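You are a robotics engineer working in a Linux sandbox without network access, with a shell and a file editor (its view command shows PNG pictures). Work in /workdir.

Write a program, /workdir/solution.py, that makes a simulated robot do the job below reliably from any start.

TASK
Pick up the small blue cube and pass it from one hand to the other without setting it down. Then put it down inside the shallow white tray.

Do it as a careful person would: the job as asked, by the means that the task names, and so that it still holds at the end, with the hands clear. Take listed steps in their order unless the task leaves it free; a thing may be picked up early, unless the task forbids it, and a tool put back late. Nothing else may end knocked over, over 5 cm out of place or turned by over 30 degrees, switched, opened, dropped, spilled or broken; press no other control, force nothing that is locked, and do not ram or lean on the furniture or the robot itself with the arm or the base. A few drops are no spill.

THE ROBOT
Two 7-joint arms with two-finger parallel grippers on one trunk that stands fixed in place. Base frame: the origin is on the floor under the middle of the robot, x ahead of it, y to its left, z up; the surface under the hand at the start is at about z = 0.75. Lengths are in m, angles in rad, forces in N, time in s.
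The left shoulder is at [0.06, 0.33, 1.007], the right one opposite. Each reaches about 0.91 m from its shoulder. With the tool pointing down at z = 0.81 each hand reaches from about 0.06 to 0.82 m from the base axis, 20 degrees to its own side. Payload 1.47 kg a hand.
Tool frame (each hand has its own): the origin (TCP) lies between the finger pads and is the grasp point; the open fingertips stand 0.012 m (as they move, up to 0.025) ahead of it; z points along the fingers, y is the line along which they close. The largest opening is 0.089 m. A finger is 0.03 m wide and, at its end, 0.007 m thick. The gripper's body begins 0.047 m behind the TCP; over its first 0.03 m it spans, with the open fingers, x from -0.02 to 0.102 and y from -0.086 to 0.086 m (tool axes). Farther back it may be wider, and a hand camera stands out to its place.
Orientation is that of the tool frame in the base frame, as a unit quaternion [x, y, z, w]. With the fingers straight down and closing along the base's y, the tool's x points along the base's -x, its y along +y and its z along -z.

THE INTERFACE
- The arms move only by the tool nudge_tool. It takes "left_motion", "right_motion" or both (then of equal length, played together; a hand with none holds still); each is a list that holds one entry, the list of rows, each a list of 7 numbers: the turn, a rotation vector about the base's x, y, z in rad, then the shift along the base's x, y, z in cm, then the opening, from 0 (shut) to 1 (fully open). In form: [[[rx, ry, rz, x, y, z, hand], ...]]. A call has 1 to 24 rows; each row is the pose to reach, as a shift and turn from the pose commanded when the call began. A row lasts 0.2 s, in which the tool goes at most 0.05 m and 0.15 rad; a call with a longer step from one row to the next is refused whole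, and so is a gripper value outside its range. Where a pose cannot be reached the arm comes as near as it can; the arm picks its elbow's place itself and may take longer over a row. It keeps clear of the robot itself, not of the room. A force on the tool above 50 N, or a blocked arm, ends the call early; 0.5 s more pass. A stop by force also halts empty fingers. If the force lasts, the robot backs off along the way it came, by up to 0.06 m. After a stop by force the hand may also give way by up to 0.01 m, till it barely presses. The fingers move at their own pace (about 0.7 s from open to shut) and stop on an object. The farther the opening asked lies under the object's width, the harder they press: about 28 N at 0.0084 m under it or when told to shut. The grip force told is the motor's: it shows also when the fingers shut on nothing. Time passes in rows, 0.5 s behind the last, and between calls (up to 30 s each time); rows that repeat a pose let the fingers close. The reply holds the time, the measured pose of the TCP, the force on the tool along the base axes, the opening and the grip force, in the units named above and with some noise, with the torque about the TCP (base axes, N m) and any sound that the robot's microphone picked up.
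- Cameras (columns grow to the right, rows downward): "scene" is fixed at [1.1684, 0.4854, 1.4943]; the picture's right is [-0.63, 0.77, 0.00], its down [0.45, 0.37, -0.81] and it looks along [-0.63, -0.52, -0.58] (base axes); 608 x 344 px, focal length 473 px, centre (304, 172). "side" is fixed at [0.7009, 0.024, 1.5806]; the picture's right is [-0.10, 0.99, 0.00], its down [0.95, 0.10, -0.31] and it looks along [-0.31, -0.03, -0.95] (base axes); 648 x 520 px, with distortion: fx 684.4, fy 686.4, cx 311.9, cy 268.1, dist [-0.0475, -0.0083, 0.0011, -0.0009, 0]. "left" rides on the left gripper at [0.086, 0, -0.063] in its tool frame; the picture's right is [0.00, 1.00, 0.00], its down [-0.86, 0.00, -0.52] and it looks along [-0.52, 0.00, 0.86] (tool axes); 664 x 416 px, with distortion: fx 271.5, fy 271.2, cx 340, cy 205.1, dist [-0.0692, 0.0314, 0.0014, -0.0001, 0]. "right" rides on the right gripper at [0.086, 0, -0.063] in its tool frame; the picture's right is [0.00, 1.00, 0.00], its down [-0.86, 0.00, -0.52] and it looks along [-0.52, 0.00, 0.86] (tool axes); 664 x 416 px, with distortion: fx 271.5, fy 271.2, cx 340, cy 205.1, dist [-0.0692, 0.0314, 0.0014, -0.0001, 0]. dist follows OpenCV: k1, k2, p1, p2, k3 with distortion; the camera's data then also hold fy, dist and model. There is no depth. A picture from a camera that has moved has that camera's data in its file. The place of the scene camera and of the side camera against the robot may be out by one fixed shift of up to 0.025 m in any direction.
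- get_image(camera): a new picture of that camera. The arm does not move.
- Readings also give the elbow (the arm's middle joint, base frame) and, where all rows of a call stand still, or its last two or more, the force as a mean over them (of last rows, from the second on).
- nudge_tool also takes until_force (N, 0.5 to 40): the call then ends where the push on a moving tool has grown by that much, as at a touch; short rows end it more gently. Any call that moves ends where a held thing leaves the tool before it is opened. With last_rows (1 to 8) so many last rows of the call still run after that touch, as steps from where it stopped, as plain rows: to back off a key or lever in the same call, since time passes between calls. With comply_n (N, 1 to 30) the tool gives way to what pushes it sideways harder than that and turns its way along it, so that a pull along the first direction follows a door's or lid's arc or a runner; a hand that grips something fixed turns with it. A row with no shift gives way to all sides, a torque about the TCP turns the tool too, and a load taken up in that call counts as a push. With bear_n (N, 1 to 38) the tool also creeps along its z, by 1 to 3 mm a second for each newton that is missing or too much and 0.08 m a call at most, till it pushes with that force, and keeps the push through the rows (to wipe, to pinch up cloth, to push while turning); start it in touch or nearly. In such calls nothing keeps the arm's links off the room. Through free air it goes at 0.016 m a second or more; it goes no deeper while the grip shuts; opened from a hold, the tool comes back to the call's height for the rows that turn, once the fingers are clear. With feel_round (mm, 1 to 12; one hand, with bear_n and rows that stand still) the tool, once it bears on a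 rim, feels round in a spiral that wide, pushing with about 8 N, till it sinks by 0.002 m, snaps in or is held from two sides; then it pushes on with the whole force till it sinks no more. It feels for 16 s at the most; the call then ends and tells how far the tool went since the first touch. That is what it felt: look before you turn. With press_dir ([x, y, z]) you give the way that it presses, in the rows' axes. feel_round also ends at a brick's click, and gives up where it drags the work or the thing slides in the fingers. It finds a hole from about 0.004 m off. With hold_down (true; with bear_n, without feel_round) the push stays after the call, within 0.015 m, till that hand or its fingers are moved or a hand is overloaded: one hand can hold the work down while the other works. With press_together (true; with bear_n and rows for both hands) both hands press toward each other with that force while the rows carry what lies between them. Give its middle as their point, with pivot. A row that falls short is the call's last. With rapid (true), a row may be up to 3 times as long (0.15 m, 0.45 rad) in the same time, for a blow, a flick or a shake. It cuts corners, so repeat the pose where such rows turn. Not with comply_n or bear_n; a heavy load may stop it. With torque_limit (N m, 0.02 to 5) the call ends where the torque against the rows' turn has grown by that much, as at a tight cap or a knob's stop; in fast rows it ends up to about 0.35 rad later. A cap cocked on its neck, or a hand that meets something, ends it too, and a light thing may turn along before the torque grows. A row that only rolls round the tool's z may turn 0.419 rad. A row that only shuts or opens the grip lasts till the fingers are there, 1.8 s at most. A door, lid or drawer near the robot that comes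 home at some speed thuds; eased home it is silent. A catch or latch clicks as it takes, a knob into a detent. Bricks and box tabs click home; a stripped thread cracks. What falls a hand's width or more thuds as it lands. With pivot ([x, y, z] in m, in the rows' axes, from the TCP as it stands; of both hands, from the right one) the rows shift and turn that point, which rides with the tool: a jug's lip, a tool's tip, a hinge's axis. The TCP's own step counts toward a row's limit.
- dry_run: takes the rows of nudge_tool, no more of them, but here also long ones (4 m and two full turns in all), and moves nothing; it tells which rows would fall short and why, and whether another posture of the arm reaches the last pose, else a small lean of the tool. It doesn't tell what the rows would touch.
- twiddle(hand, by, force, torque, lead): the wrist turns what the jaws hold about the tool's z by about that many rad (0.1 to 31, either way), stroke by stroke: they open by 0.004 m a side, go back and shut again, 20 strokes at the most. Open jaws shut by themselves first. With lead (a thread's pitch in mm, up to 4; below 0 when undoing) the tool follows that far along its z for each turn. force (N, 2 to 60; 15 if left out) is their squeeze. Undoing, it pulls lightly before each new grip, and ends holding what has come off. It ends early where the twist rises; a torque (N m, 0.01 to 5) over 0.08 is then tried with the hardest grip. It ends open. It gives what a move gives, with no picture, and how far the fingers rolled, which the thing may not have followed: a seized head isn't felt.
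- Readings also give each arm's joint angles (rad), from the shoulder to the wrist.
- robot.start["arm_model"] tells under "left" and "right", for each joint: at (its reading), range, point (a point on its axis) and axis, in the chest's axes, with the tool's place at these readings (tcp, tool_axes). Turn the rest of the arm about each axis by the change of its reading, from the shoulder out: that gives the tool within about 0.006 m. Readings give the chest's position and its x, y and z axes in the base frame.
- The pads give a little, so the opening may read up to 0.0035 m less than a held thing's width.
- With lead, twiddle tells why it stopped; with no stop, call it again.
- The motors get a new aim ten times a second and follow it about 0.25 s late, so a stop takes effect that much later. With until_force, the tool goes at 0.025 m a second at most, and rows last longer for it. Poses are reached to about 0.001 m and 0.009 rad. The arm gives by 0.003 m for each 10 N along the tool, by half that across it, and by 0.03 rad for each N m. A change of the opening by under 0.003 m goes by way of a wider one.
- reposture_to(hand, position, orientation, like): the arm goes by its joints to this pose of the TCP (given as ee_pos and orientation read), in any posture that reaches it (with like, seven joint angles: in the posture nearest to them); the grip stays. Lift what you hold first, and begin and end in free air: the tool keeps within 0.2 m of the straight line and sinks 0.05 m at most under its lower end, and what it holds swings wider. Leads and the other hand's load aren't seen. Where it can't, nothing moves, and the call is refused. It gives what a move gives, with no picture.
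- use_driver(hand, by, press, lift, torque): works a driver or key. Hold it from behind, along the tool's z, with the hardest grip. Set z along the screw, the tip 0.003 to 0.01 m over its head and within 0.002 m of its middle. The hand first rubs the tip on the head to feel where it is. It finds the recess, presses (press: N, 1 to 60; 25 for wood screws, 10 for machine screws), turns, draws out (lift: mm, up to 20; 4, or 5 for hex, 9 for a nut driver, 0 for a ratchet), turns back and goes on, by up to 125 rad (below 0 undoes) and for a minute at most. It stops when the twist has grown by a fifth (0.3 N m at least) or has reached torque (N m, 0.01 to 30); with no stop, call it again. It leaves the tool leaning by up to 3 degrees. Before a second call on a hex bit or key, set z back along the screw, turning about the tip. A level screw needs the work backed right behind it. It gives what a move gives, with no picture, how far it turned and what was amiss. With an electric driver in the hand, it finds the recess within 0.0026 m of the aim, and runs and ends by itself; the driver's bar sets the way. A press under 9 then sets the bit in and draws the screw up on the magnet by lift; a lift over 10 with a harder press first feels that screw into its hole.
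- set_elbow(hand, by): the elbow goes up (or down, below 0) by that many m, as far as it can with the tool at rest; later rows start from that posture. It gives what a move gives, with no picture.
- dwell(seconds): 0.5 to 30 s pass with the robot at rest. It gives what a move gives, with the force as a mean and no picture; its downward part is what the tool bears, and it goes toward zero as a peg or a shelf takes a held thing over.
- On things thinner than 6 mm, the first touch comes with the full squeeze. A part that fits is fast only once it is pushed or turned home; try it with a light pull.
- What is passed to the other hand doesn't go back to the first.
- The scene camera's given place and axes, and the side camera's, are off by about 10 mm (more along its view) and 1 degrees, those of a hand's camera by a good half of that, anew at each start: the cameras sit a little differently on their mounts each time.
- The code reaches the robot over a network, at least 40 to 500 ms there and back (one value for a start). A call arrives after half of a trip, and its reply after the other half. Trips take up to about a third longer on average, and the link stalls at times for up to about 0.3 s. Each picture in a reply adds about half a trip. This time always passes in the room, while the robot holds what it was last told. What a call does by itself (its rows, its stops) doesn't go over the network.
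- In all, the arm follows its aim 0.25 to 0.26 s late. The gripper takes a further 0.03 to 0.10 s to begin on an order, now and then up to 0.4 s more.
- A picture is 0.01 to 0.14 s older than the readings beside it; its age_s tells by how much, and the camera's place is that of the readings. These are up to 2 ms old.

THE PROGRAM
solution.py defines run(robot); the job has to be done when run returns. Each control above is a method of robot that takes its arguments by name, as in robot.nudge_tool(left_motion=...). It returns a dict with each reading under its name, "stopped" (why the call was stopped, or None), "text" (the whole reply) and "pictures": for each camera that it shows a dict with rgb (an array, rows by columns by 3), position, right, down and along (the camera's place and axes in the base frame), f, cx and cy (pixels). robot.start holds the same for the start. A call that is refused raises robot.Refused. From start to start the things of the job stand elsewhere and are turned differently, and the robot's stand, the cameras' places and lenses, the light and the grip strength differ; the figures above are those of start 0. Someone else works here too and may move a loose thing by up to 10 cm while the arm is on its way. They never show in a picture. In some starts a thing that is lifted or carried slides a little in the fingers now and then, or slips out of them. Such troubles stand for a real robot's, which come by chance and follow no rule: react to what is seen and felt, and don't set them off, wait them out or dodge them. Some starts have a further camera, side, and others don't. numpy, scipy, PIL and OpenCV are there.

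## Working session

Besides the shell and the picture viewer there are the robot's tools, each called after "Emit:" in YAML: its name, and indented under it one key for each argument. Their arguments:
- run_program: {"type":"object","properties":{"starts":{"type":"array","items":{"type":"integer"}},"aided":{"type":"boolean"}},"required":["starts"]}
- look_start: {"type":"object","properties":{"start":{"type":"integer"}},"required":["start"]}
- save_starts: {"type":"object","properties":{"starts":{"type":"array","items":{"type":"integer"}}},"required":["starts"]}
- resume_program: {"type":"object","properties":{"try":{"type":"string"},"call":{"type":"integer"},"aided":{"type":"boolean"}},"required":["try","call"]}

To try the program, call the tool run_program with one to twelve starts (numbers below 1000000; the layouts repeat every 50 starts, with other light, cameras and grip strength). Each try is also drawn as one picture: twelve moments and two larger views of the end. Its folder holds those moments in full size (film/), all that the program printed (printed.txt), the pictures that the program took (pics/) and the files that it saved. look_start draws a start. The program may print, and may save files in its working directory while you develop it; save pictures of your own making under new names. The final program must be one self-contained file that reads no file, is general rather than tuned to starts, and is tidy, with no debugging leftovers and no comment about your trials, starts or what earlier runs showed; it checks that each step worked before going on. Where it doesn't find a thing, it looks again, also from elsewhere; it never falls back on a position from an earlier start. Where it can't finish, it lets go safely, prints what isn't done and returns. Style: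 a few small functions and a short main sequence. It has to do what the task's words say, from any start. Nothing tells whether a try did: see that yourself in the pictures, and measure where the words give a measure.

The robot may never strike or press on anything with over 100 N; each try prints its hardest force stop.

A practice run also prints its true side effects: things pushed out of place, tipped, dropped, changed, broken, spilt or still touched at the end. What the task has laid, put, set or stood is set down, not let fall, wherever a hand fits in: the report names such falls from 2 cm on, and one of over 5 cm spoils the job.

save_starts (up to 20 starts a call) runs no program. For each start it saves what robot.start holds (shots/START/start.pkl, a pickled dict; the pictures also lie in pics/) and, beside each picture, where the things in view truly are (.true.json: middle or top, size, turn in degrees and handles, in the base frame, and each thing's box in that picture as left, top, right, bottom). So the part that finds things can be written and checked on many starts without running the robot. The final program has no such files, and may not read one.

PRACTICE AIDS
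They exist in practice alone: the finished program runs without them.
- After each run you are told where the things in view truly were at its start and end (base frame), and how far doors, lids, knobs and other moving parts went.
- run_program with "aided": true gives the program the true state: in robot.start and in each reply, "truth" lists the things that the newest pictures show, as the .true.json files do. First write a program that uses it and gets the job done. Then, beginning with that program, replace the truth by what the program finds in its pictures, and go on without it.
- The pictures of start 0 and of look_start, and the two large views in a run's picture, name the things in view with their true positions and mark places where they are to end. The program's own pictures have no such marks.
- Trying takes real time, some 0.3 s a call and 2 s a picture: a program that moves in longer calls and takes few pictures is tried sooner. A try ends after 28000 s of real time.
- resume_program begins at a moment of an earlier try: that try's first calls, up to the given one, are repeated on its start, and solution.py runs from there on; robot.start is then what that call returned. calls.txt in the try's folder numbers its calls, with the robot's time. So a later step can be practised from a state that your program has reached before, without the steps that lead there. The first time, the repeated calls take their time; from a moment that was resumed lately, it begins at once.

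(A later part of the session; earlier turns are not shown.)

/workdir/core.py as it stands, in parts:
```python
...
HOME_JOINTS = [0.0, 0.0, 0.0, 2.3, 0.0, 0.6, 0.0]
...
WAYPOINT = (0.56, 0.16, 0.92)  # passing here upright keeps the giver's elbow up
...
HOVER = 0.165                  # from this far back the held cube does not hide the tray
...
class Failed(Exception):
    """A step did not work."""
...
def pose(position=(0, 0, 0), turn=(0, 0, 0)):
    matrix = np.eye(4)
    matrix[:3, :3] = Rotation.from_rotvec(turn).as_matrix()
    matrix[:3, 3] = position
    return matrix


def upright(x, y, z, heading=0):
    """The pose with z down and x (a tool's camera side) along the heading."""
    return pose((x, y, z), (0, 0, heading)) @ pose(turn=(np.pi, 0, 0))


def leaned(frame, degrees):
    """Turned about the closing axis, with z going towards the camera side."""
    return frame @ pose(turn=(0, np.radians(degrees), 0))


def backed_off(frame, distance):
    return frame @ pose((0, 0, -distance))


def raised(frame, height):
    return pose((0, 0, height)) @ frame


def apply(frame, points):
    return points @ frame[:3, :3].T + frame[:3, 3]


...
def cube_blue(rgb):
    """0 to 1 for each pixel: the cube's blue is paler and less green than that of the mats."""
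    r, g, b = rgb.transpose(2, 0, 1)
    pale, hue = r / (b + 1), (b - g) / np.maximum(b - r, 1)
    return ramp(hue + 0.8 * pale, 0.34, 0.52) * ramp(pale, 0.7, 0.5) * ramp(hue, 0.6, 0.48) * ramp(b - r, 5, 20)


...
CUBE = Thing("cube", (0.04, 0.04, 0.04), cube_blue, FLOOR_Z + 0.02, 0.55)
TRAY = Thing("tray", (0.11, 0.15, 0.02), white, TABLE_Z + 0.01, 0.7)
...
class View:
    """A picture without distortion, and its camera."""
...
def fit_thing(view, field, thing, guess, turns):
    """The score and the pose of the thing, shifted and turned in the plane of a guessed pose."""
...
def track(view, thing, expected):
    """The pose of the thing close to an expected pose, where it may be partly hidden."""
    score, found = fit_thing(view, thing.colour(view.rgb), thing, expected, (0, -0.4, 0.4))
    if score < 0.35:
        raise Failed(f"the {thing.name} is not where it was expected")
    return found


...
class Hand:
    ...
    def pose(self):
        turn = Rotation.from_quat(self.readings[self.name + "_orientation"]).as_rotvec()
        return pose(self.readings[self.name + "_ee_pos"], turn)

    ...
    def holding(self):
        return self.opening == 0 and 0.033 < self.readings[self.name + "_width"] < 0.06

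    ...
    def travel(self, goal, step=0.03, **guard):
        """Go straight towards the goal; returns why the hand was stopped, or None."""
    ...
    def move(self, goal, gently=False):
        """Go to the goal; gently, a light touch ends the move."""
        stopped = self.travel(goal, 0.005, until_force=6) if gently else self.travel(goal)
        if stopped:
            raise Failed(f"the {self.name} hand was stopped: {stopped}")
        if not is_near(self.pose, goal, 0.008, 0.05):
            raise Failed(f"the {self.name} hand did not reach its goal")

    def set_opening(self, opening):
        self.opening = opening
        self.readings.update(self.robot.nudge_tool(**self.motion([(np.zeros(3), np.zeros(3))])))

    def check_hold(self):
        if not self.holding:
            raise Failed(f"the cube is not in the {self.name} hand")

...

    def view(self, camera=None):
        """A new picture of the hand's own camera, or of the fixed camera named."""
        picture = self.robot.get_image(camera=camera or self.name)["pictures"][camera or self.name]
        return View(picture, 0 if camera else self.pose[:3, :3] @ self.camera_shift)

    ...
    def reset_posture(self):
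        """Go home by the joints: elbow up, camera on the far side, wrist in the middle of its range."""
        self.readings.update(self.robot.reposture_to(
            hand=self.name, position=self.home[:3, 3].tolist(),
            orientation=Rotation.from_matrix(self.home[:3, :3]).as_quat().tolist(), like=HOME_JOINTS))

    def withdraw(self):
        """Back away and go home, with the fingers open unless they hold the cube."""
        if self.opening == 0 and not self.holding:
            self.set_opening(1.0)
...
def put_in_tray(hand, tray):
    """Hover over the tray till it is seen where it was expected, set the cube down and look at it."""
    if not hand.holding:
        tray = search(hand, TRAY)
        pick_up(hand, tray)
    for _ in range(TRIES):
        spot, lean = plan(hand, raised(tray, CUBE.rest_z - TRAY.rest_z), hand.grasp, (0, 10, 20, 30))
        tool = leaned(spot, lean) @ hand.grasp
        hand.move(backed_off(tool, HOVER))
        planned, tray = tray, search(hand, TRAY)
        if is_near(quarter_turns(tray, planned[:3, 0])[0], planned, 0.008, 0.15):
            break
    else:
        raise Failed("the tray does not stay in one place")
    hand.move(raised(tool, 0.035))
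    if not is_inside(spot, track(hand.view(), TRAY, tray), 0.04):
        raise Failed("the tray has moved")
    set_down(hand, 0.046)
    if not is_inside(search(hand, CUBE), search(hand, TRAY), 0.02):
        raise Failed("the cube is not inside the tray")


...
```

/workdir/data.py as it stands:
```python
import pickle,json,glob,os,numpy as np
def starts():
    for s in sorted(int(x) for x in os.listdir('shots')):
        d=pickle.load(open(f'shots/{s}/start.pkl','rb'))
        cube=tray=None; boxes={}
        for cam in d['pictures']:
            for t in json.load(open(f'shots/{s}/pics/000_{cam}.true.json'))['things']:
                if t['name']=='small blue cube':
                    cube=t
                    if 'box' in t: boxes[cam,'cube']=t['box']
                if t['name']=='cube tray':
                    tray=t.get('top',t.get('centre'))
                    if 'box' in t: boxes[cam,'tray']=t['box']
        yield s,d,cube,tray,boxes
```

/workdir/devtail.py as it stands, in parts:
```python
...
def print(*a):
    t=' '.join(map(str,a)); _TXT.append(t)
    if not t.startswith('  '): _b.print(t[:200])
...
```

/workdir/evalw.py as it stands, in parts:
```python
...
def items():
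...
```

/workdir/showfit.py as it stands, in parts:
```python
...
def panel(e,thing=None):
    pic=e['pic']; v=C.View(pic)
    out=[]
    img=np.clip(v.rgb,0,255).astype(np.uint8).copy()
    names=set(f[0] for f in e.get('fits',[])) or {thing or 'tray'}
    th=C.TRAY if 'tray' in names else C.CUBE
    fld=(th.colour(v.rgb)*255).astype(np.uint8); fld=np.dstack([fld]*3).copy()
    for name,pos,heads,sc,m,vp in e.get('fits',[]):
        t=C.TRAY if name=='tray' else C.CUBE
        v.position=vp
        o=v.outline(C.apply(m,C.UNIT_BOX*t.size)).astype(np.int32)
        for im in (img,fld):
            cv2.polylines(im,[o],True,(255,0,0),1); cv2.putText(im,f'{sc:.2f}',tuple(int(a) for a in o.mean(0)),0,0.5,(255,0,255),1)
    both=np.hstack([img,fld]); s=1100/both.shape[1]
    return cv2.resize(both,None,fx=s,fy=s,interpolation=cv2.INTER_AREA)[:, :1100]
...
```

View /workdir/runs/007_start21/film.png

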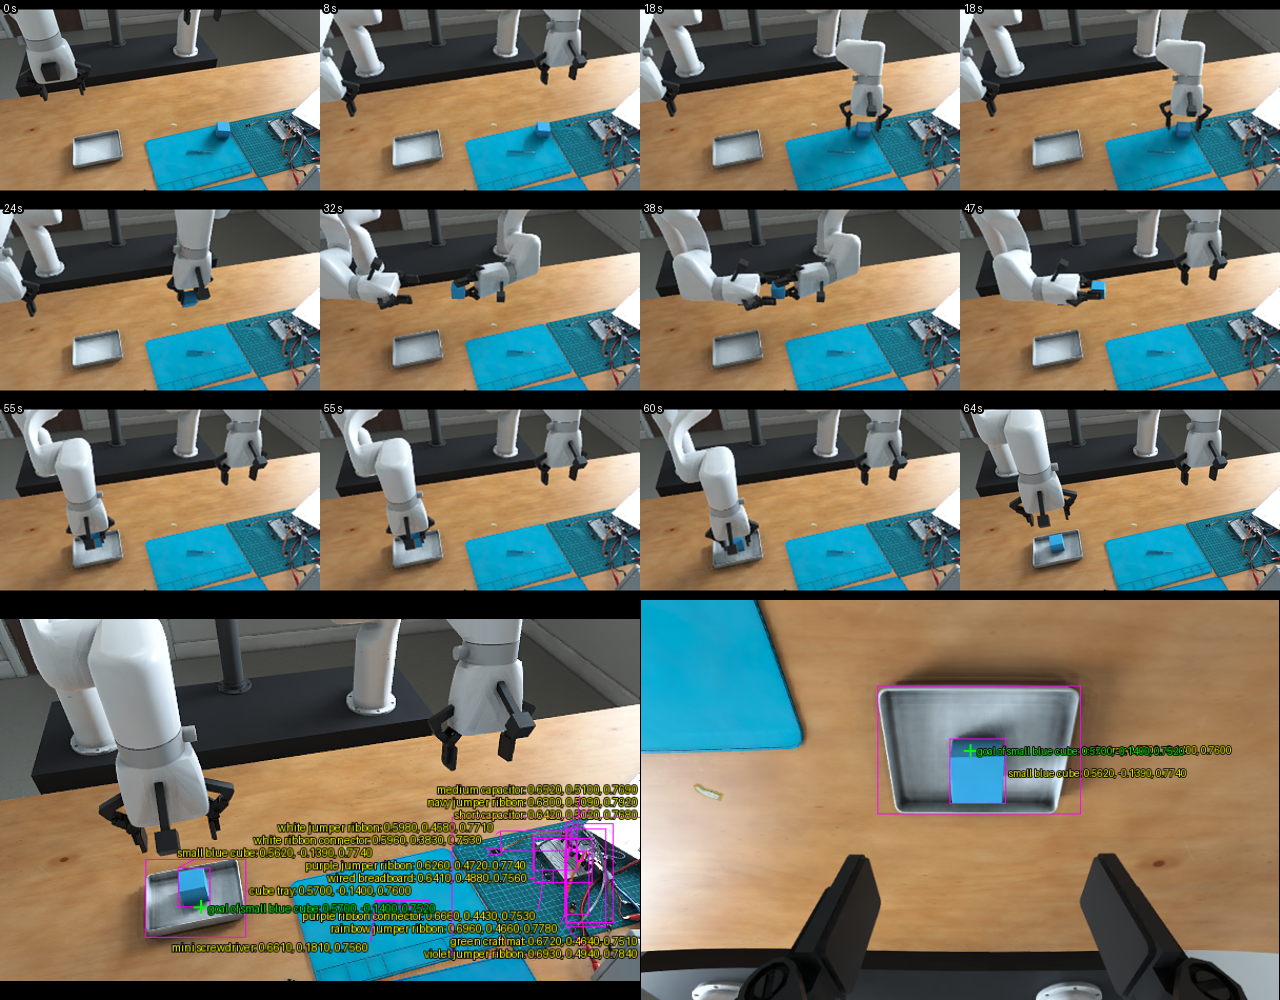

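```bash
cd /workdir && cat > slides.py <<'EOF'
import pickle,sys,numpy as np
from scipy.spatial.transform import Rotation as R
for d in sys.argv[1:]:
    L=pickle.load(open(d+'/log.pkl','rb')); out=[]
    for e in L:
        if e['kind']!='pic' or 'cube' not in e['truth']: continue
        r=e['read']; c=e['truth']['cube']
        for h in('left','right'):
            if r[h+'_width']<0.06:
                p=R.from_quat(r[h+'_orientation']).inv().apply(np.array(c['centre'])-r[h+'_ee_pos'])
                out.append(f"{h[0]}{np.round(p*1e3).astype(int).tolist()}t{c.get('tilt')}")
    print(d[5:],' '.join(out))
EOF
python3 slides.py runs/005_* runs/006_* runs/007_*
```

```text
005_start1 l[1, 0, 14]t90 l[1, 0, 14]t90 r[0, 1, 16]t180 r[0, 0, 17]t179
005_start10 l[2, 0, 14]t90 l[2, 0, 14]t90 r[-1, 0, 20]t179 r[-1, 0, 19]t179 r[-1, 0, 20]t180
005_start2 l[0, 0, 13]t90 l[0, 0, 13]t90 r[-3, 0, 16]t179 r[-3, 1, 15]t179
005_start20 l[1, 0, 15]t90 l[1, 0, 15]t90 r[0, 0, 13]t179 r[0, 0, 13]t179
005_start3 l[0, 0, 14]t90 l[0, 0, 14]t90 r[-1, 0, 13]t179 r[-1, 0, 13]t179
005_start32 l[-2, 0, 15]t90 l[-2, 0, 16]t90 r[-6, 0, 18]t175 r[-7, -1, 18]t175
006_start11 l[2, 0, 15]t89 l[2, 0, 15]t89 r[0, -1, 13]t179 r[0, -1, 14]t179 r[-1, 1, 13]t179
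006_start14 l[1, 0, 13]t90 l[1, 0, 13]t90 r[-1, -1, 14]t179 r[0, 0, 13]t179 r[-1, -1, 14]t179
006_start4 l[-3, 0, 14]t90 l[-3, 0, 14]t90 r[-1, 0, 14]t180 r[0, 0, 14]t179
006_start5 l[-4, 1, 19]t90 l[-5, 1, 19]t90 r[-3, 0, 15]t178 r[-3, 0, 20]t175
006_start6 l[3, 1, 21]t90 l[3, 1, 21]t90 r[1, -1, 13]t179 r[0, 0, 14]t179
006_start7 l[0, 0, 15]t90 l[0, 1, 15]t90 r[0, 0, 16]t180 r[0, 0, 16]t180
006_start8 l[1, 0, 24]t90 l[1, 0, 24]t90 r[-1, 0, 15]t180 r[-1, 0, 15]t180 r[-1, 0, 15]t180 r[0, 0, 16]t179 r[-1, 1, 16]t179 r[-1, 1, 16]t179 r[-1, 1, 16]t179 r[-1, 0, 16]t150 r[-1, 0, 16]t150 r[-1, 0, 15]t180 r[0, 0, 16]t180 r[-1, 0, 16]t180
006_start9 l[-1, 0, 14]t91 l[-1, 0, 14]t91 r[-1, 0, 14]t179 r[-1, 0, 14]t179
007_start12 l[0, 0, 14]t90 l[0, 0, 14]t90 r[0, 0, 16]t178 r[0, 0, 16]t178 r[0, 0, 15]t178
007_start13 l[0, -1, 16]t90 l[0, 0, 16]t90 r[0, 0, 13]t180 r[1, 0, 13]t179 r[0, 0, 14]t179
007_start15 l[-1, 0, 30]t90 l[-1, 0, 30]t90 r[-2, -1, 14]t180 r[-1, 0, 14]t180
007_start16 l[-2, 0, 16]t90 l[-2, 0, 16]t90 r[-2, -1, 15]t177 r[-2, 0, 16]t178 r[-3, 0, 16]t178
007_start17 l[0, 0, 13]t90 l[0, 0, 13]t90 r[1, 0, 14]t179 r[0, 0, 15]t179
007_start18 l[-1, -1, 14]t90 l[-1, -1, 14]t90 r[0, -1, 15]t179 r[0, 0, 15]t180 r[-1, -1, 15]t180
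007_start19 l[-3, 0, 19]t90 l[-3, 0, 19]t90 r[-7, 0, 16]t174 r[-7, 0, 16]t174 r[-8, 1, 17]t174
007_start21 l[2, 0, 16]t90 l[2, 0, 16]t90 r[-6, 0, 17]t175 r[-6, 0, 19]t173
```

```bash
cd /workdir && cat > moved.py <<'EOF'
import pickle,sys,numpy as np
for d in sys.argv[1:]:
    L=pickle.load(open(d+'/log.pkl','rb')); out=[]; last={}
    for e in L:
        if e['kind']!='pic': continue
        for n,c in e['truth'].items():
            p=np.array(c['centre'])
            if p[2]<0.78 and (n not in last or np.linalg.norm(p-last[n])>0.003):
                out.append(f"t{e['read']['t']}{n[0]}{p[:2].tolist()}"); last[n]=p
    print(d[5:],' '.join(out))
EOF
python3 moved.py runs/005_* runs/006_* runs/007_*; cut -c1-150 runs/007_start15/trace.txt
```

```text
005_start1 t3.5c[0.718, 0.114] t3.5t[0.62, -0.09] t58.7c[0.618, -0.081]
005_start10 t3.6c[0.823, 0.256] t3.6t[0.67, -0.14] t67.5c[0.668, -0.139]
005_start2 t3.8c[0.668, 0.265] t3.8t[0.62, -0.14] t60.8c[0.619, -0.139]
005_start20 t3.6c[0.83, 0.16] t3.6t[0.67, -0.14] t60.7c[0.673, -0.135]
005_start3 t3.6c[0.725, 0.249] t3.6t[0.57, -0.09] t60.1c[0.57, -0.071]
005_start32 t3.8c[0.583, 0.338] t3.8t[0.57, -0.09] t65.8c[0.568, -0.074]
006_start11 t3.6c[0.719, 0.114] t3.6t[0.57, -0.14] t69.6c[0.569, -0.14]
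006_start14 t3.6c[0.828, 0.098] t3.6t[0.67, -0.19] t66.1c[0.669, -0.192]
006_start4 t3.8c[0.713, 0.07] t3.8t[0.62, -0.14] t66.3c[0.619, -0.143]
006_start5 t3.9c[0.608, 0.247] t3.9t[0.57, -0.14] t61.3c[0.566, -0.137]
006_start6 t3.6c[0.64, 0.213] t3.6t[0.62, -0.19] t57.8c[0.623, -0.187]
006_start7 t3.5c[0.691, 0.033] t3.5t[0.62, -0.19] t62.5c[0.619, -0.19]
006_start8 t3.9c[0.641, 0.27] t3.9t[0.62, -0.09] t88.6c[0.62, -0.091]
006_start9 t3.8c[0.7, 0.036] t3.8t[0.62, -0.19] t62.9c[0.622, -0.189]
007_start12 t3.6c[0.584, 0.221] t3.6t[0.57, -0.09] t57.3c[0.573, -0.091]
007_start13 t3.6c[0.775, 0.087] t3.6t[0.67, -0.14] t64.0c[0.674, -0.137]
007_start15 t4.0c[0.712, 0.286] t4.0t[0.62, -0.14] t74.9c[0.616, -0.14]
007_start16 t3.9c[0.649, 0.262] t3.9t[0.62, -0.14] t74.6c[0.614, -0.141]
007_start17 t3.6c[0.669, 0.273] t3.6t[0.62, -0.14] t64.2c[0.621, -0.135]
007_start18 t4.1c[0.663, 0.114] t4.1t[0.57, -0.09] t65.7c[0.572, -0.09]
007_start19 t3.6c[0.718, 0.141] t3.6t[0.67, -0.09] t66.4c[0.667, -0.09]
007_start21 t3.7c[0.606, 0.279] t3.7t[0.57, -0.14] t63.0c[0.562, -0.139]
   t4.0 repos r [0.5401, -0.3299, 0.9401] w0.0886 F[-0.1, 0.4, -0.2] q[0.1, -0.1, -0.1, 2.3, -0.0, 0.7, 0.0] 
   calib right [-3.4  1.  -2.2]
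   t8.7 repos l [0.5402, 0.3296, 0.9403] w0.0886 F[0.4, 0.0, 0.1] q[-0.1, -0.1, 0.1, 2.3, 0.0, 0.7, -0.0] 
   calib left [-3.6 -1.6  4.6]
   fit tray [ 0.6169 -0.1405  0.76  ] h-0 ERR [-3.1 -0.5  8. ] 4 tilt None right score 0.93
   fit cube [0.7222 0.295  0.772 ] h-83 ERR [10.2  9.   0. ] 1 tilt 0 side score 0.90
   fit cube [0.7223 0.2948 0.772 ] h8 ERR [10.3  8.8 -0. ] 2 tilt 0 side score 0.90
   t17.5 nudge l [0.6768, 0.2916, 0.8525] w0.0886 F[-0.2, 0.4, -0.3] q[0.2, 0.4, -0.1, 2.1, -0.3, 0.2, 0.5] 
   fit cube [0.7127 0.2854 0.772 ] h-84 ERR [ 0.7 -0.6  0. ] 0 tilt 0 left score 0.88
   t20.7 nudge l [0.6668, 0.2792, 0.8534] w0.0886 F[0.1, 0.0, 0.0] q[0.2, 0.4, -0.1, 2.1, -0.3, 0.1, 0.5] 
   fit cube [0.7117 0.2862 0.772 ] h4 ERR [-0.3  0.2  0. ] -2 tilt 0 left score 0.94
   t25.7 nudge l [0.7027, 0.2838, 0.7853] w0.0886 F[-0.4, -0.6, -0.1] q[0.1, 0.6, -0.1, 2.0, -0.3, 0.0, 0.5] 
   track cube [0.7123 0.2855 0.772 ] h6 ERR [ 0.3 -0.5  0. ] -0 tilt 0 left score 0.98
   t28.5 nudge l [0.7026, 0.2839, 0.7855] w0.04 F[0.2, -0.7, 0.4] q[0.1, 0.6, -0.1, 2.0, -0.3, 0.0, 0.5] 
   t30.2 nudge l [0.6822, 0.281, 0.8691] w0.04 F[0.2, -0.4, 0.0] q[0.1, 0.4, -0.0, 2.1, -0.3, 0.2, 0.4] 
   t32.3 nudge l [0.56, 0.1608, 0.9204] w0.04 F[-0.6, -0.3, -0.6] q[0.2, 0.2, 0.2, 1.9, -0.0, 1.0, 0.4] 
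   t36.1 nudge l [0.4949, 0.0361, 0.9202] w0.04 F[0.0, -0.2, 0.3] q[-0.1, 0.3, 0.3, 2.4, 1.9, 1.3, -1.3] 
   t40.2 nudge r [0.4618, -0.1265, 0.9206] w0.0886 F[0.2, -0.1, 0.2] q[0.5, 0.3, -0.6, 2.6, 1.8, 1.6, -2.8] 
   t41.7 nudge r [0.4839, -0.0457, 0.9196] w0.0886 F[-1.2, 0.2, -0.7] q[0.6, 0.3, -0.4, 2.5, 2.0, 1.5, -2.7] 
   track cube [0.5007 0.0078 0.9203] h75 ERR [-1.3  0.8  0.3] 0 tilt 90 right score 0.83
   t45.3 nudge r [0.4963, -0.0046, 0.9211] w0.0886 F[0.5, 0.4, -0.9] q[0.7, 0.3, -0.4, 2.4, 2.1, 1.5, -2.7] 
   track cube [0.5007 0.0072 0.9203] h75 ERR [-1.3  0.2  0.3] -0 tilt 90 right score 0.80
   t47.2 nudge r [0.4983, -0.0066, 0.92] w0.0886 F[-0.2, -0.5, -1.0] q[0.7, 0.3, -0.4, 2.4, 2.1, 1.5, -2.7] 
   t48.7 nudge r [0.4982, -0.0069, 0.9204] w0.0407 F[-0.3, 0.2, 0.4] q[0.7, 0.3, -0.4, 2.4, 2.1, 1.5, -2.7] 
   t50.2 nudge l [0.4953, 0.0362, 0.9199] w0.0883 F[0.3, -0.2, 0.2] q[-0.1, 0.3, 0.3, 2.4, 1.9, 1.3, -1.3] 
   t52.2 nudge l [0.4741, 0.1137, 0.9192] w0.0883 F[1.1, -0.6, 0.6] q[-0.2, 0.3, 0.2, 2.5, 1.8, 1.5, -1.2] 
   t56.7 nudge l [0.5382, 0.3294, 0.9378] w0.0883 F[0.1, -0.7, 0.4] q[-0.3, -0.1, 0.3, 2.3, 0.0, 0.7, -0.0] 
   t61.5 nudge r [0.6166, -0.1409, 0.9523] w0.0401 F[-0.7, 1.0, -0.5] q[0.8, 0.5, -0.6, 1.5, 0.3, 1.2, 0.1] 
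   fit tray [ 0.6161 -0.1404  0.76  ] h180 ERR [-3.9 -0.4  8. ] 4 tilt None right score 1.00
   t65.0 nudge r [0.6162, -0.14, 0.8203] w0.0401 F[0.4, 0.0, 0.1] q[0.8, 0.6, -0.5, 1.7, 0.4, 0.9, 0.1] 
   track tray [ 0.6183 -0.1403  0.76  ] h180 ERR [-1.7 -0.3  8. ] 4 tilt None right score 0.78
   t70.5 nudge r [0.6162, -0.1398, 0.7886] w0.0401 F[0.8, 0.0, -0.4] q[0.8, 0.7, -0.5, 1.7, 0.4, 0.9, 0.1] stopped in row 18 (right hand): the force o
   t71.8 nudge r [0.6161, -0.1398, 0.7885] w0.0621 F[0.6, -0.2, -0.8] q[0.8, 0.7, -0.5, 1.7, 0.4, 0.9, 0.1] 
   t73.5 nudge r [0.6147, -0.1395, 0.8991] w0.0621 F[0.1, -0.3, -0.1] q[0.8, 0.5, -0.6, 1.6, 0.3, 1.1, 0.1] 
   t74.9 nudge r [0.6147, -0.1396, 0.8994] w0.0889 F[0.1, -1.4, -0.2] q[0.8, 0.5, -0.6, 1.6, 0.3, 1.1, 0.1] 
   fit cube [ 0.6126 -0.1403  0.772 ] h-0 ERR [-3.4 -0.3 -2. ] -0 tilt 180 right score 1.00
   fit tray [ 0.6177 -0.1406  0.76  ] h180 ERR [-2.3 -0.6  8. ] 4 tilt None right score 0.99
Done: the cube was passed and stands in the tray.
cpu 5.3
```

```bash
cd /workdir && sed -i "s/or {thing or 'tray'}/or {thing or 'cube'}/" showfit.py && python3 showfit.py runs/007_start15 && python3 showfit.py runs/007_start15 3 7 9 10
```

```text
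0 right []
1 left []
2 right [('tray', np.float64(0.93)), ('tray', np.float64(0.08)), ('tray', np.float64(0.11))]
3 left []
4 side [('cube', np.float64(0.9))]
5 left []
6 side [('cube', np.float64(0.9))]
7 left [('cube', np.float64(0.88))]
8 left [('cube', np.float64(0.94))]
9 left [('cube', np.float64(0.98))]
10 right [('cube', np.float64(0.83))]
11 right [('cube', np.float64(0.8))]
12 right [('tray', np.float64(1.0)), ('tray', np.float64(0.09)), ('tray', np.float64(0.42)), ('tray', np.float64(0.44))]
13 right [('tray', np.float64(0.78))]
14 right [('cube', np.float64(1.0))]
15 right [('tray', np.float64(0.99)), ('tray', np.float64(0.09)), ('tray', np.float64(0.31))]
```

View /workdir/view/fit.png

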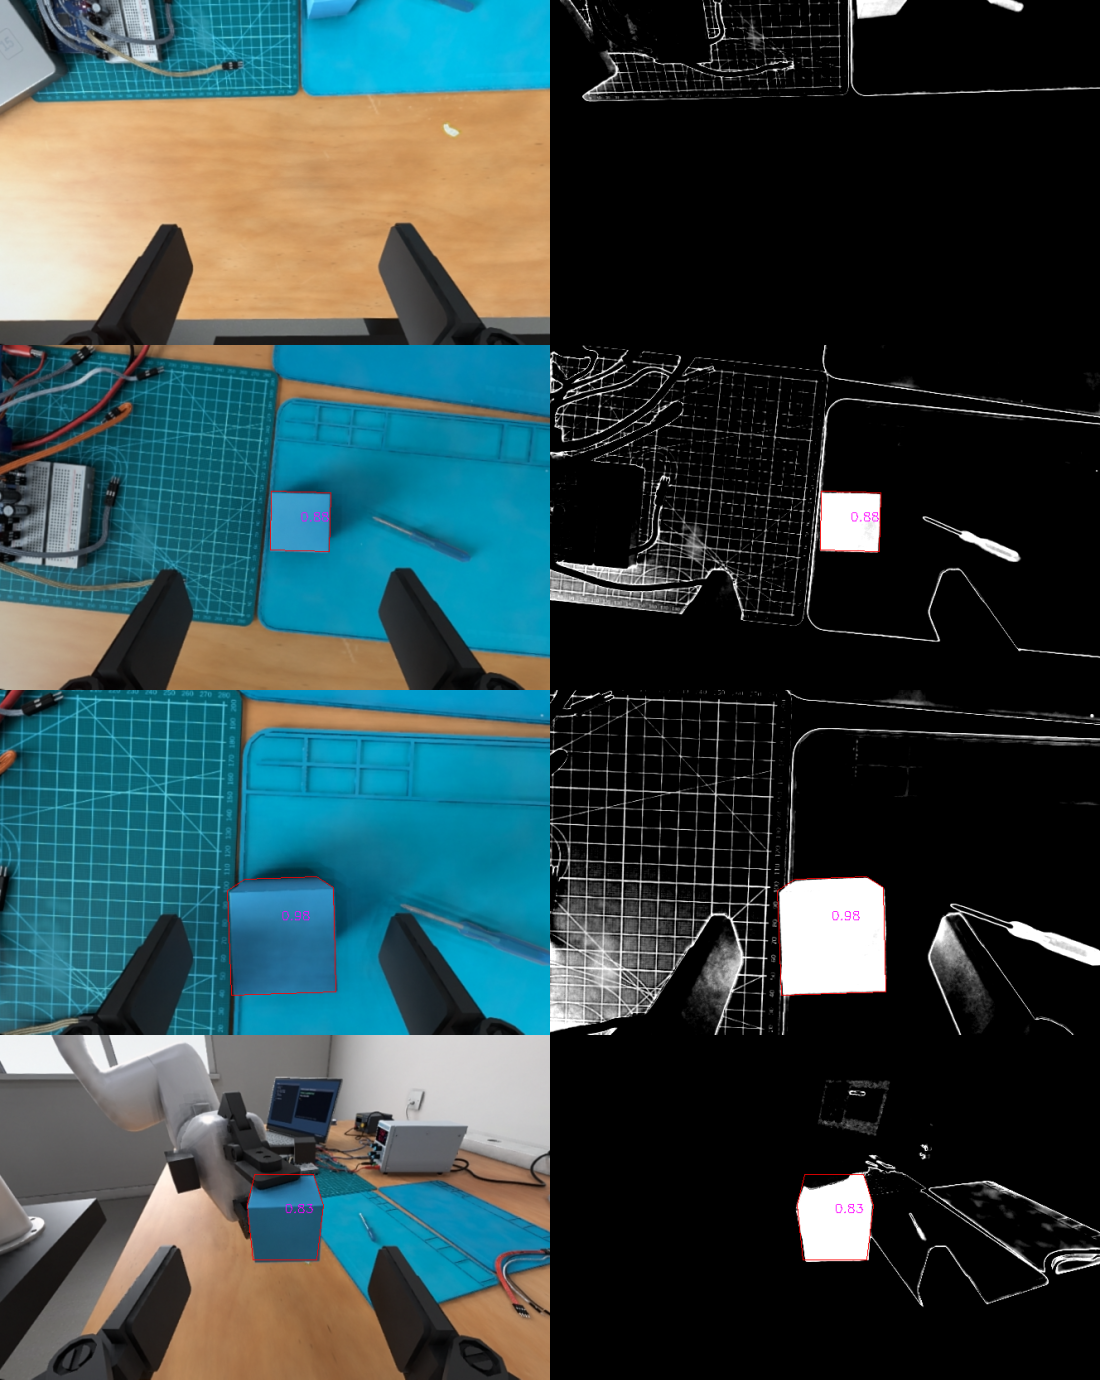

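```bash
cd /workdir && cat > evalh.py <<'EOF'
import pickle,sys,numpy as np, core as C
from scipy.spatial.transform import Rotation as R
for d in sys.argv[1:]:
    L=pickle.load(open(d+'/log.pkl','rb')); out=[]; sh={e['cam']:e['calib'] for e in L if 'calib' in e}
    for e in L:
        if e['kind']!='pic' or e['cam']!='right' or e['read']['right_width']>0.06: continue
        r=e['read']; c=e['truth']['cube']; T=C.pose(r['right_ee_pos'],R.from_quat(r['right_orientation']).as_rotvec())
        v=C.View(e['pic'],T[:3,:3]@sh['right'])
        q=C.pose(turn=(np.pi/2,0,0))
        sc,m=C.fit_thing(v,C.cube_blue(v.rgb),C.CUBE,T@C.pose((0,0,0.014))@q,(0,-.4,.4))
        g=np.linalg.inv(T)@m@q.T
        p=C.apply(np.linalg.inv(T),np.array(c['centre']))
        out.append(f"{sc:.2f} est{np.round(g[[0,2],3]*1e3).astype(int).tolist()}{np.degrees(np.arctan2(g[0,2],g[2,2])):.0f} true{np.round(p[[0,2]]*1e3).astype(int).tolist()}{180-c['tilt']}")
    print(d[5:],' | '.join(out[:2]))
EOF
python3 evalh.py runs/005_* runs/006_* runs/007_*
```

```text
005_start1 0.93 est[1, 15]2 true[0, 16]0 | 0.90 est[1, 16]-3 true[0, 17]1
005_start10 0.95 est[0, 19]1 true[-1, 20]1 | 0.94 est[1, 19]1 true[-1, 19]1
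005_start2 0.97 est[-2, 14]9 true[-3, 16]1 | 0.95 est[-2, 14]10 true[-3, 15]1
005_start20 0.90 est[2, 14]-10 true[0, 13]1 | 0.94 est[1, 13]-1 true[0, 13]1
005_start3 0.92 est[1, 13]1 true[-1, 13]1 | 0.90 est[0, 12]9 true[-1, 13]1
005_start32 0.88 est[-4, 15]17 true[-6, 18]5 | 0.89 est[-6, 17]10 true[-7, 18]5
006_start11 0.92 est[1, 12]-2 true[0, 13]1 | 0.94 est[1, 13]-0 true[0, 14]1
006_start14 0.96 est[0, 14]-1 true[-1, 14]1 | 0.95 est[-1, 13]1 true[0, 13]1
006_start4 0.95 est[1, 15]-2 true[-1, 14]0 | 0.96 est[0, 15]0 true[0, 14]1
006_start5 0.98 est[-1, 16]-12 true[-3, 15]2 | 0.99 est[-3, 20]10 true[-3, 20]5
006_start6 0.89 est[0, 13]-3 true[1, 13]1 | 0.82 est[4, 15]-22 true[0, 14]1
006_start7 0.86 est[6, 14]-21 true[0, 16]0 | 0.91 est[1, 16]-2 true[0, 16]0
006_start8 0.95 est[-1, 15]-6 true[-1, 15]0 | 0.92 est[1, 15]-15 true[0, 16]1
006_start9 0.97 est[1, 14]-2 true[-1, 14]1 | 0.96 est[1, 15]-3 true[-1, 14]1
007_start12 0.88 est[1, 14]2 true[0, 16]2 | 0.82 est[3, 15]-18 true[0, 16]2
007_start13 0.98 est[2, 12]0 true[0, 13]0 | 0.98 est[1, 13]1 true[1, 13]1
007_start15 0.81 est[-1, 16]-9 true[-2, 14]0 | 0.96 est[0, 14]-1 true[-1, 14]0
007_start16 0.90 est[-1, 15]-6 true[-2, 15]3 | 0.92 est[-2, 15]-0 true[-2, 16]2
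007_start17 0.98 est[2, 12]-3 true[1, 14]1 | 0.96 est[1, 15]-4 true[0, 15]1
007_start18 0.95 est[0, 14]-2 true[0, 15]1 | 0.95 est[0, 14]-1 true[0, 15]0
007_start19 0.90 est[-7, 16]8 true[-7, 16]6 | 0.91 est[-6, 15]8 true[-7, 16]6
007_start21 0.94 est[-5, 15]7 true[-6, 17]5 | 0.96 est[-6, 18]11 true[-6, 19]7
```

```bash
cd /workdir && cp core.py core_v7.py && python3 - <<'EOF'
s=open('core.py').read()
def rep(a,b):
    global s
    assert s.count(a)==1,a
    s=s.replace(a,b)
rep('0.033 < self.readings[self.name + "_width"] < 0.06','0.035 < self.readings[self.name + "_width"] < 0.045')
rep('''    def view(self, camera=None):
''','''    def measure_slide(self):
        """See where between the pads the cube is by now."""
        self.check_hold()
        cube = self.pose @ np.linalg.inv(self.grasp)
        cube[:3, 3] = track(self.view(), CUBE, cube @ pose(turn=(np.pi / 2, 0, 0)))[:3, 3]
        self.grasp = np.linalg.inv(cube) @ self.pose

    def view(self, camera=None):
''')
rep('''        self.readings.update(self.robot.reposture_to(
            hand=self.name, position=self.home[:3, 3].tolist(),
            orientation=Rotation.from_matrix(self.home[:3, :3]).as_quat().tolist(), like=HOME_JOINTS))
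''','''        try:
            self.readings.update(self.robot.reposture_to(
                hand=self.name, position=self.home[:3, 3].tolist(),
                orientation=Rotation.from_matrix(self.home[:3, :3]).as_quat().tolist(), like=HOME_JOINTS))
        except self.robot.Refused:
            self.travel(self.home)
''')
rep('''    if not hand.holding:
        tray = search(hand, TRAY)
''','''    if not hand.holding:
        hand.withdraw()
        tray = search(hand, TRAY)
''')
rep('''        tool = leaned(spot, lean) @ hand.grasp
        hand.move(backed_off(tool, HOVER))
''','''        hand.move(backed_off(leaned(spot, lean) @ hand.grasp, HOVER))
''')
rep('''    hand.move(raised(tool, 0.035))
''','''    hand.measure_slide()
    hand.move(raised(leaned(spot, lean) @ hand.grasp, 0.035))
''')
rep("search(hand, TRAY), 0.02):","search(hand, TRAY), 0.028):")
open('core.py','w').write(s)
EOF
cat > inject.py <<'EOF'


# ======== fault injection ========
_SC=None; _ST={}
def _drop(h):
    h.set_opening(0.7); h.set_opening(0.0); print('INJECT drop',h.name)
def _once(k):
    if k in _ST: return False
    _ST[k]=1; return True
_offer=offer
def offer(giver):
    if _SC=='lift' and _once('a'): _drop(giver)
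    if _SC in('intray','bytray') and _once('a'):
        t=np.array(_TR['tray']['centre']); dy=0 if _SC=='intray' else 0.105
        giver.move(upright(*WAYPOINT))
        giver.move(upright(t[0]+0.008,t[1]+dy+0.01,0.83,-0.4)); _drop(giver)
    c=_offer(giver)
    if _SC=='meet' and _once('a'): _drop(giver)
    return c
_pit=put_in_tray
def put_in_tray(hand,tray):
    if _SC=='taker' and _once('a'): _drop(hand)
    if _SC=='letgo': raise Failed('injected')
    if _SC=='moved' and _once('t'): tray=pose((0.06,-0.08,0))@tray
    return _pit(hand,tray)
_ms=Hand.measure_slide
def _m(s):
    if _SC=='hover' and _once('a'): _drop(s)
    _ms(s)
Hand.measure_slide=_m
_search=search
def search(hand,thing):
    f=_search(hand,thing)
    _ST['n']=_ST.get('n',0)+1
    if _SC=='moved' and _ST['n']==3: f=pose((-0.07,-0.07,0))@f
    if _SC=='mirror' and _ST['n']==2: f=pose((0,-1,0))@f
    return f
_run2=run
def run(robot):
    global _SC
    _SC=_PLAN.get(tuple(robot.start['left_ee_pos'][:2]))
    print('scenario',_SC)
    if _SC=='noside': robot.start['pictures'].pop('side',None)
    _run2(robot)
EOF
cat > mki.py <<'EOF'
import sys,pickle
plan={}
for a in sys.argv[1:]:
    n,sc=a.split(':'); d=pickle.load(open(f'shots/{n}/start.pkl','rb')); plan[tuple(d['left_ee_pos'][:2])]=sc
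open('solution.py','w').write(open('core.py').read()+open('devtail.py').read()+f'\n_PLAN={plan!r}\n'+open('inject.py').read())
EOF
python3 - <<'EOF'
import data
for s,d,c,t,b in data.starts():
    if s>21: print(s,c['centre'][:2],c['yaw'],t[:2])
EOF
python3 mki.py 22:lift 23:meet 24:taker 25:hover 26:intray 27:moved 28:noside; python3 -m py_compile solution.py
```

```text
22 [0.692, 0.081] 179.0 [0.62, -0.09]
23 [0.655, 0.17] -92.0 [0.62, -0.09]
24 [0.71, 0.277] -76.0 [0.57, -0.14]
25 [0.778, 0.128] -144.0 [0.62, -0.19]
26 [0.637, 0.276] 31.0 [0.62, -0.14]
27 [0.801, 0.103] 121.0 [0.67, -0.09]
28 [0.732, 0.123] -111.0 [0.62, -0.09]
29 [0.692, 0.262] -150.0 [0.67, -0.09]
30 [0.612, 0.134] 20.0 [0.57, -0.09]
31 [0.773, 0.133] 54.0 [0.62, -0.14]
32 [0.583, 0.338] -1.0 [0.57, -0.09]
33 [0.719, 0.192] -28.0 [0.57, -0.09]
34 [0.704, 0.27] 17.0 [0.62, -0.14]
```

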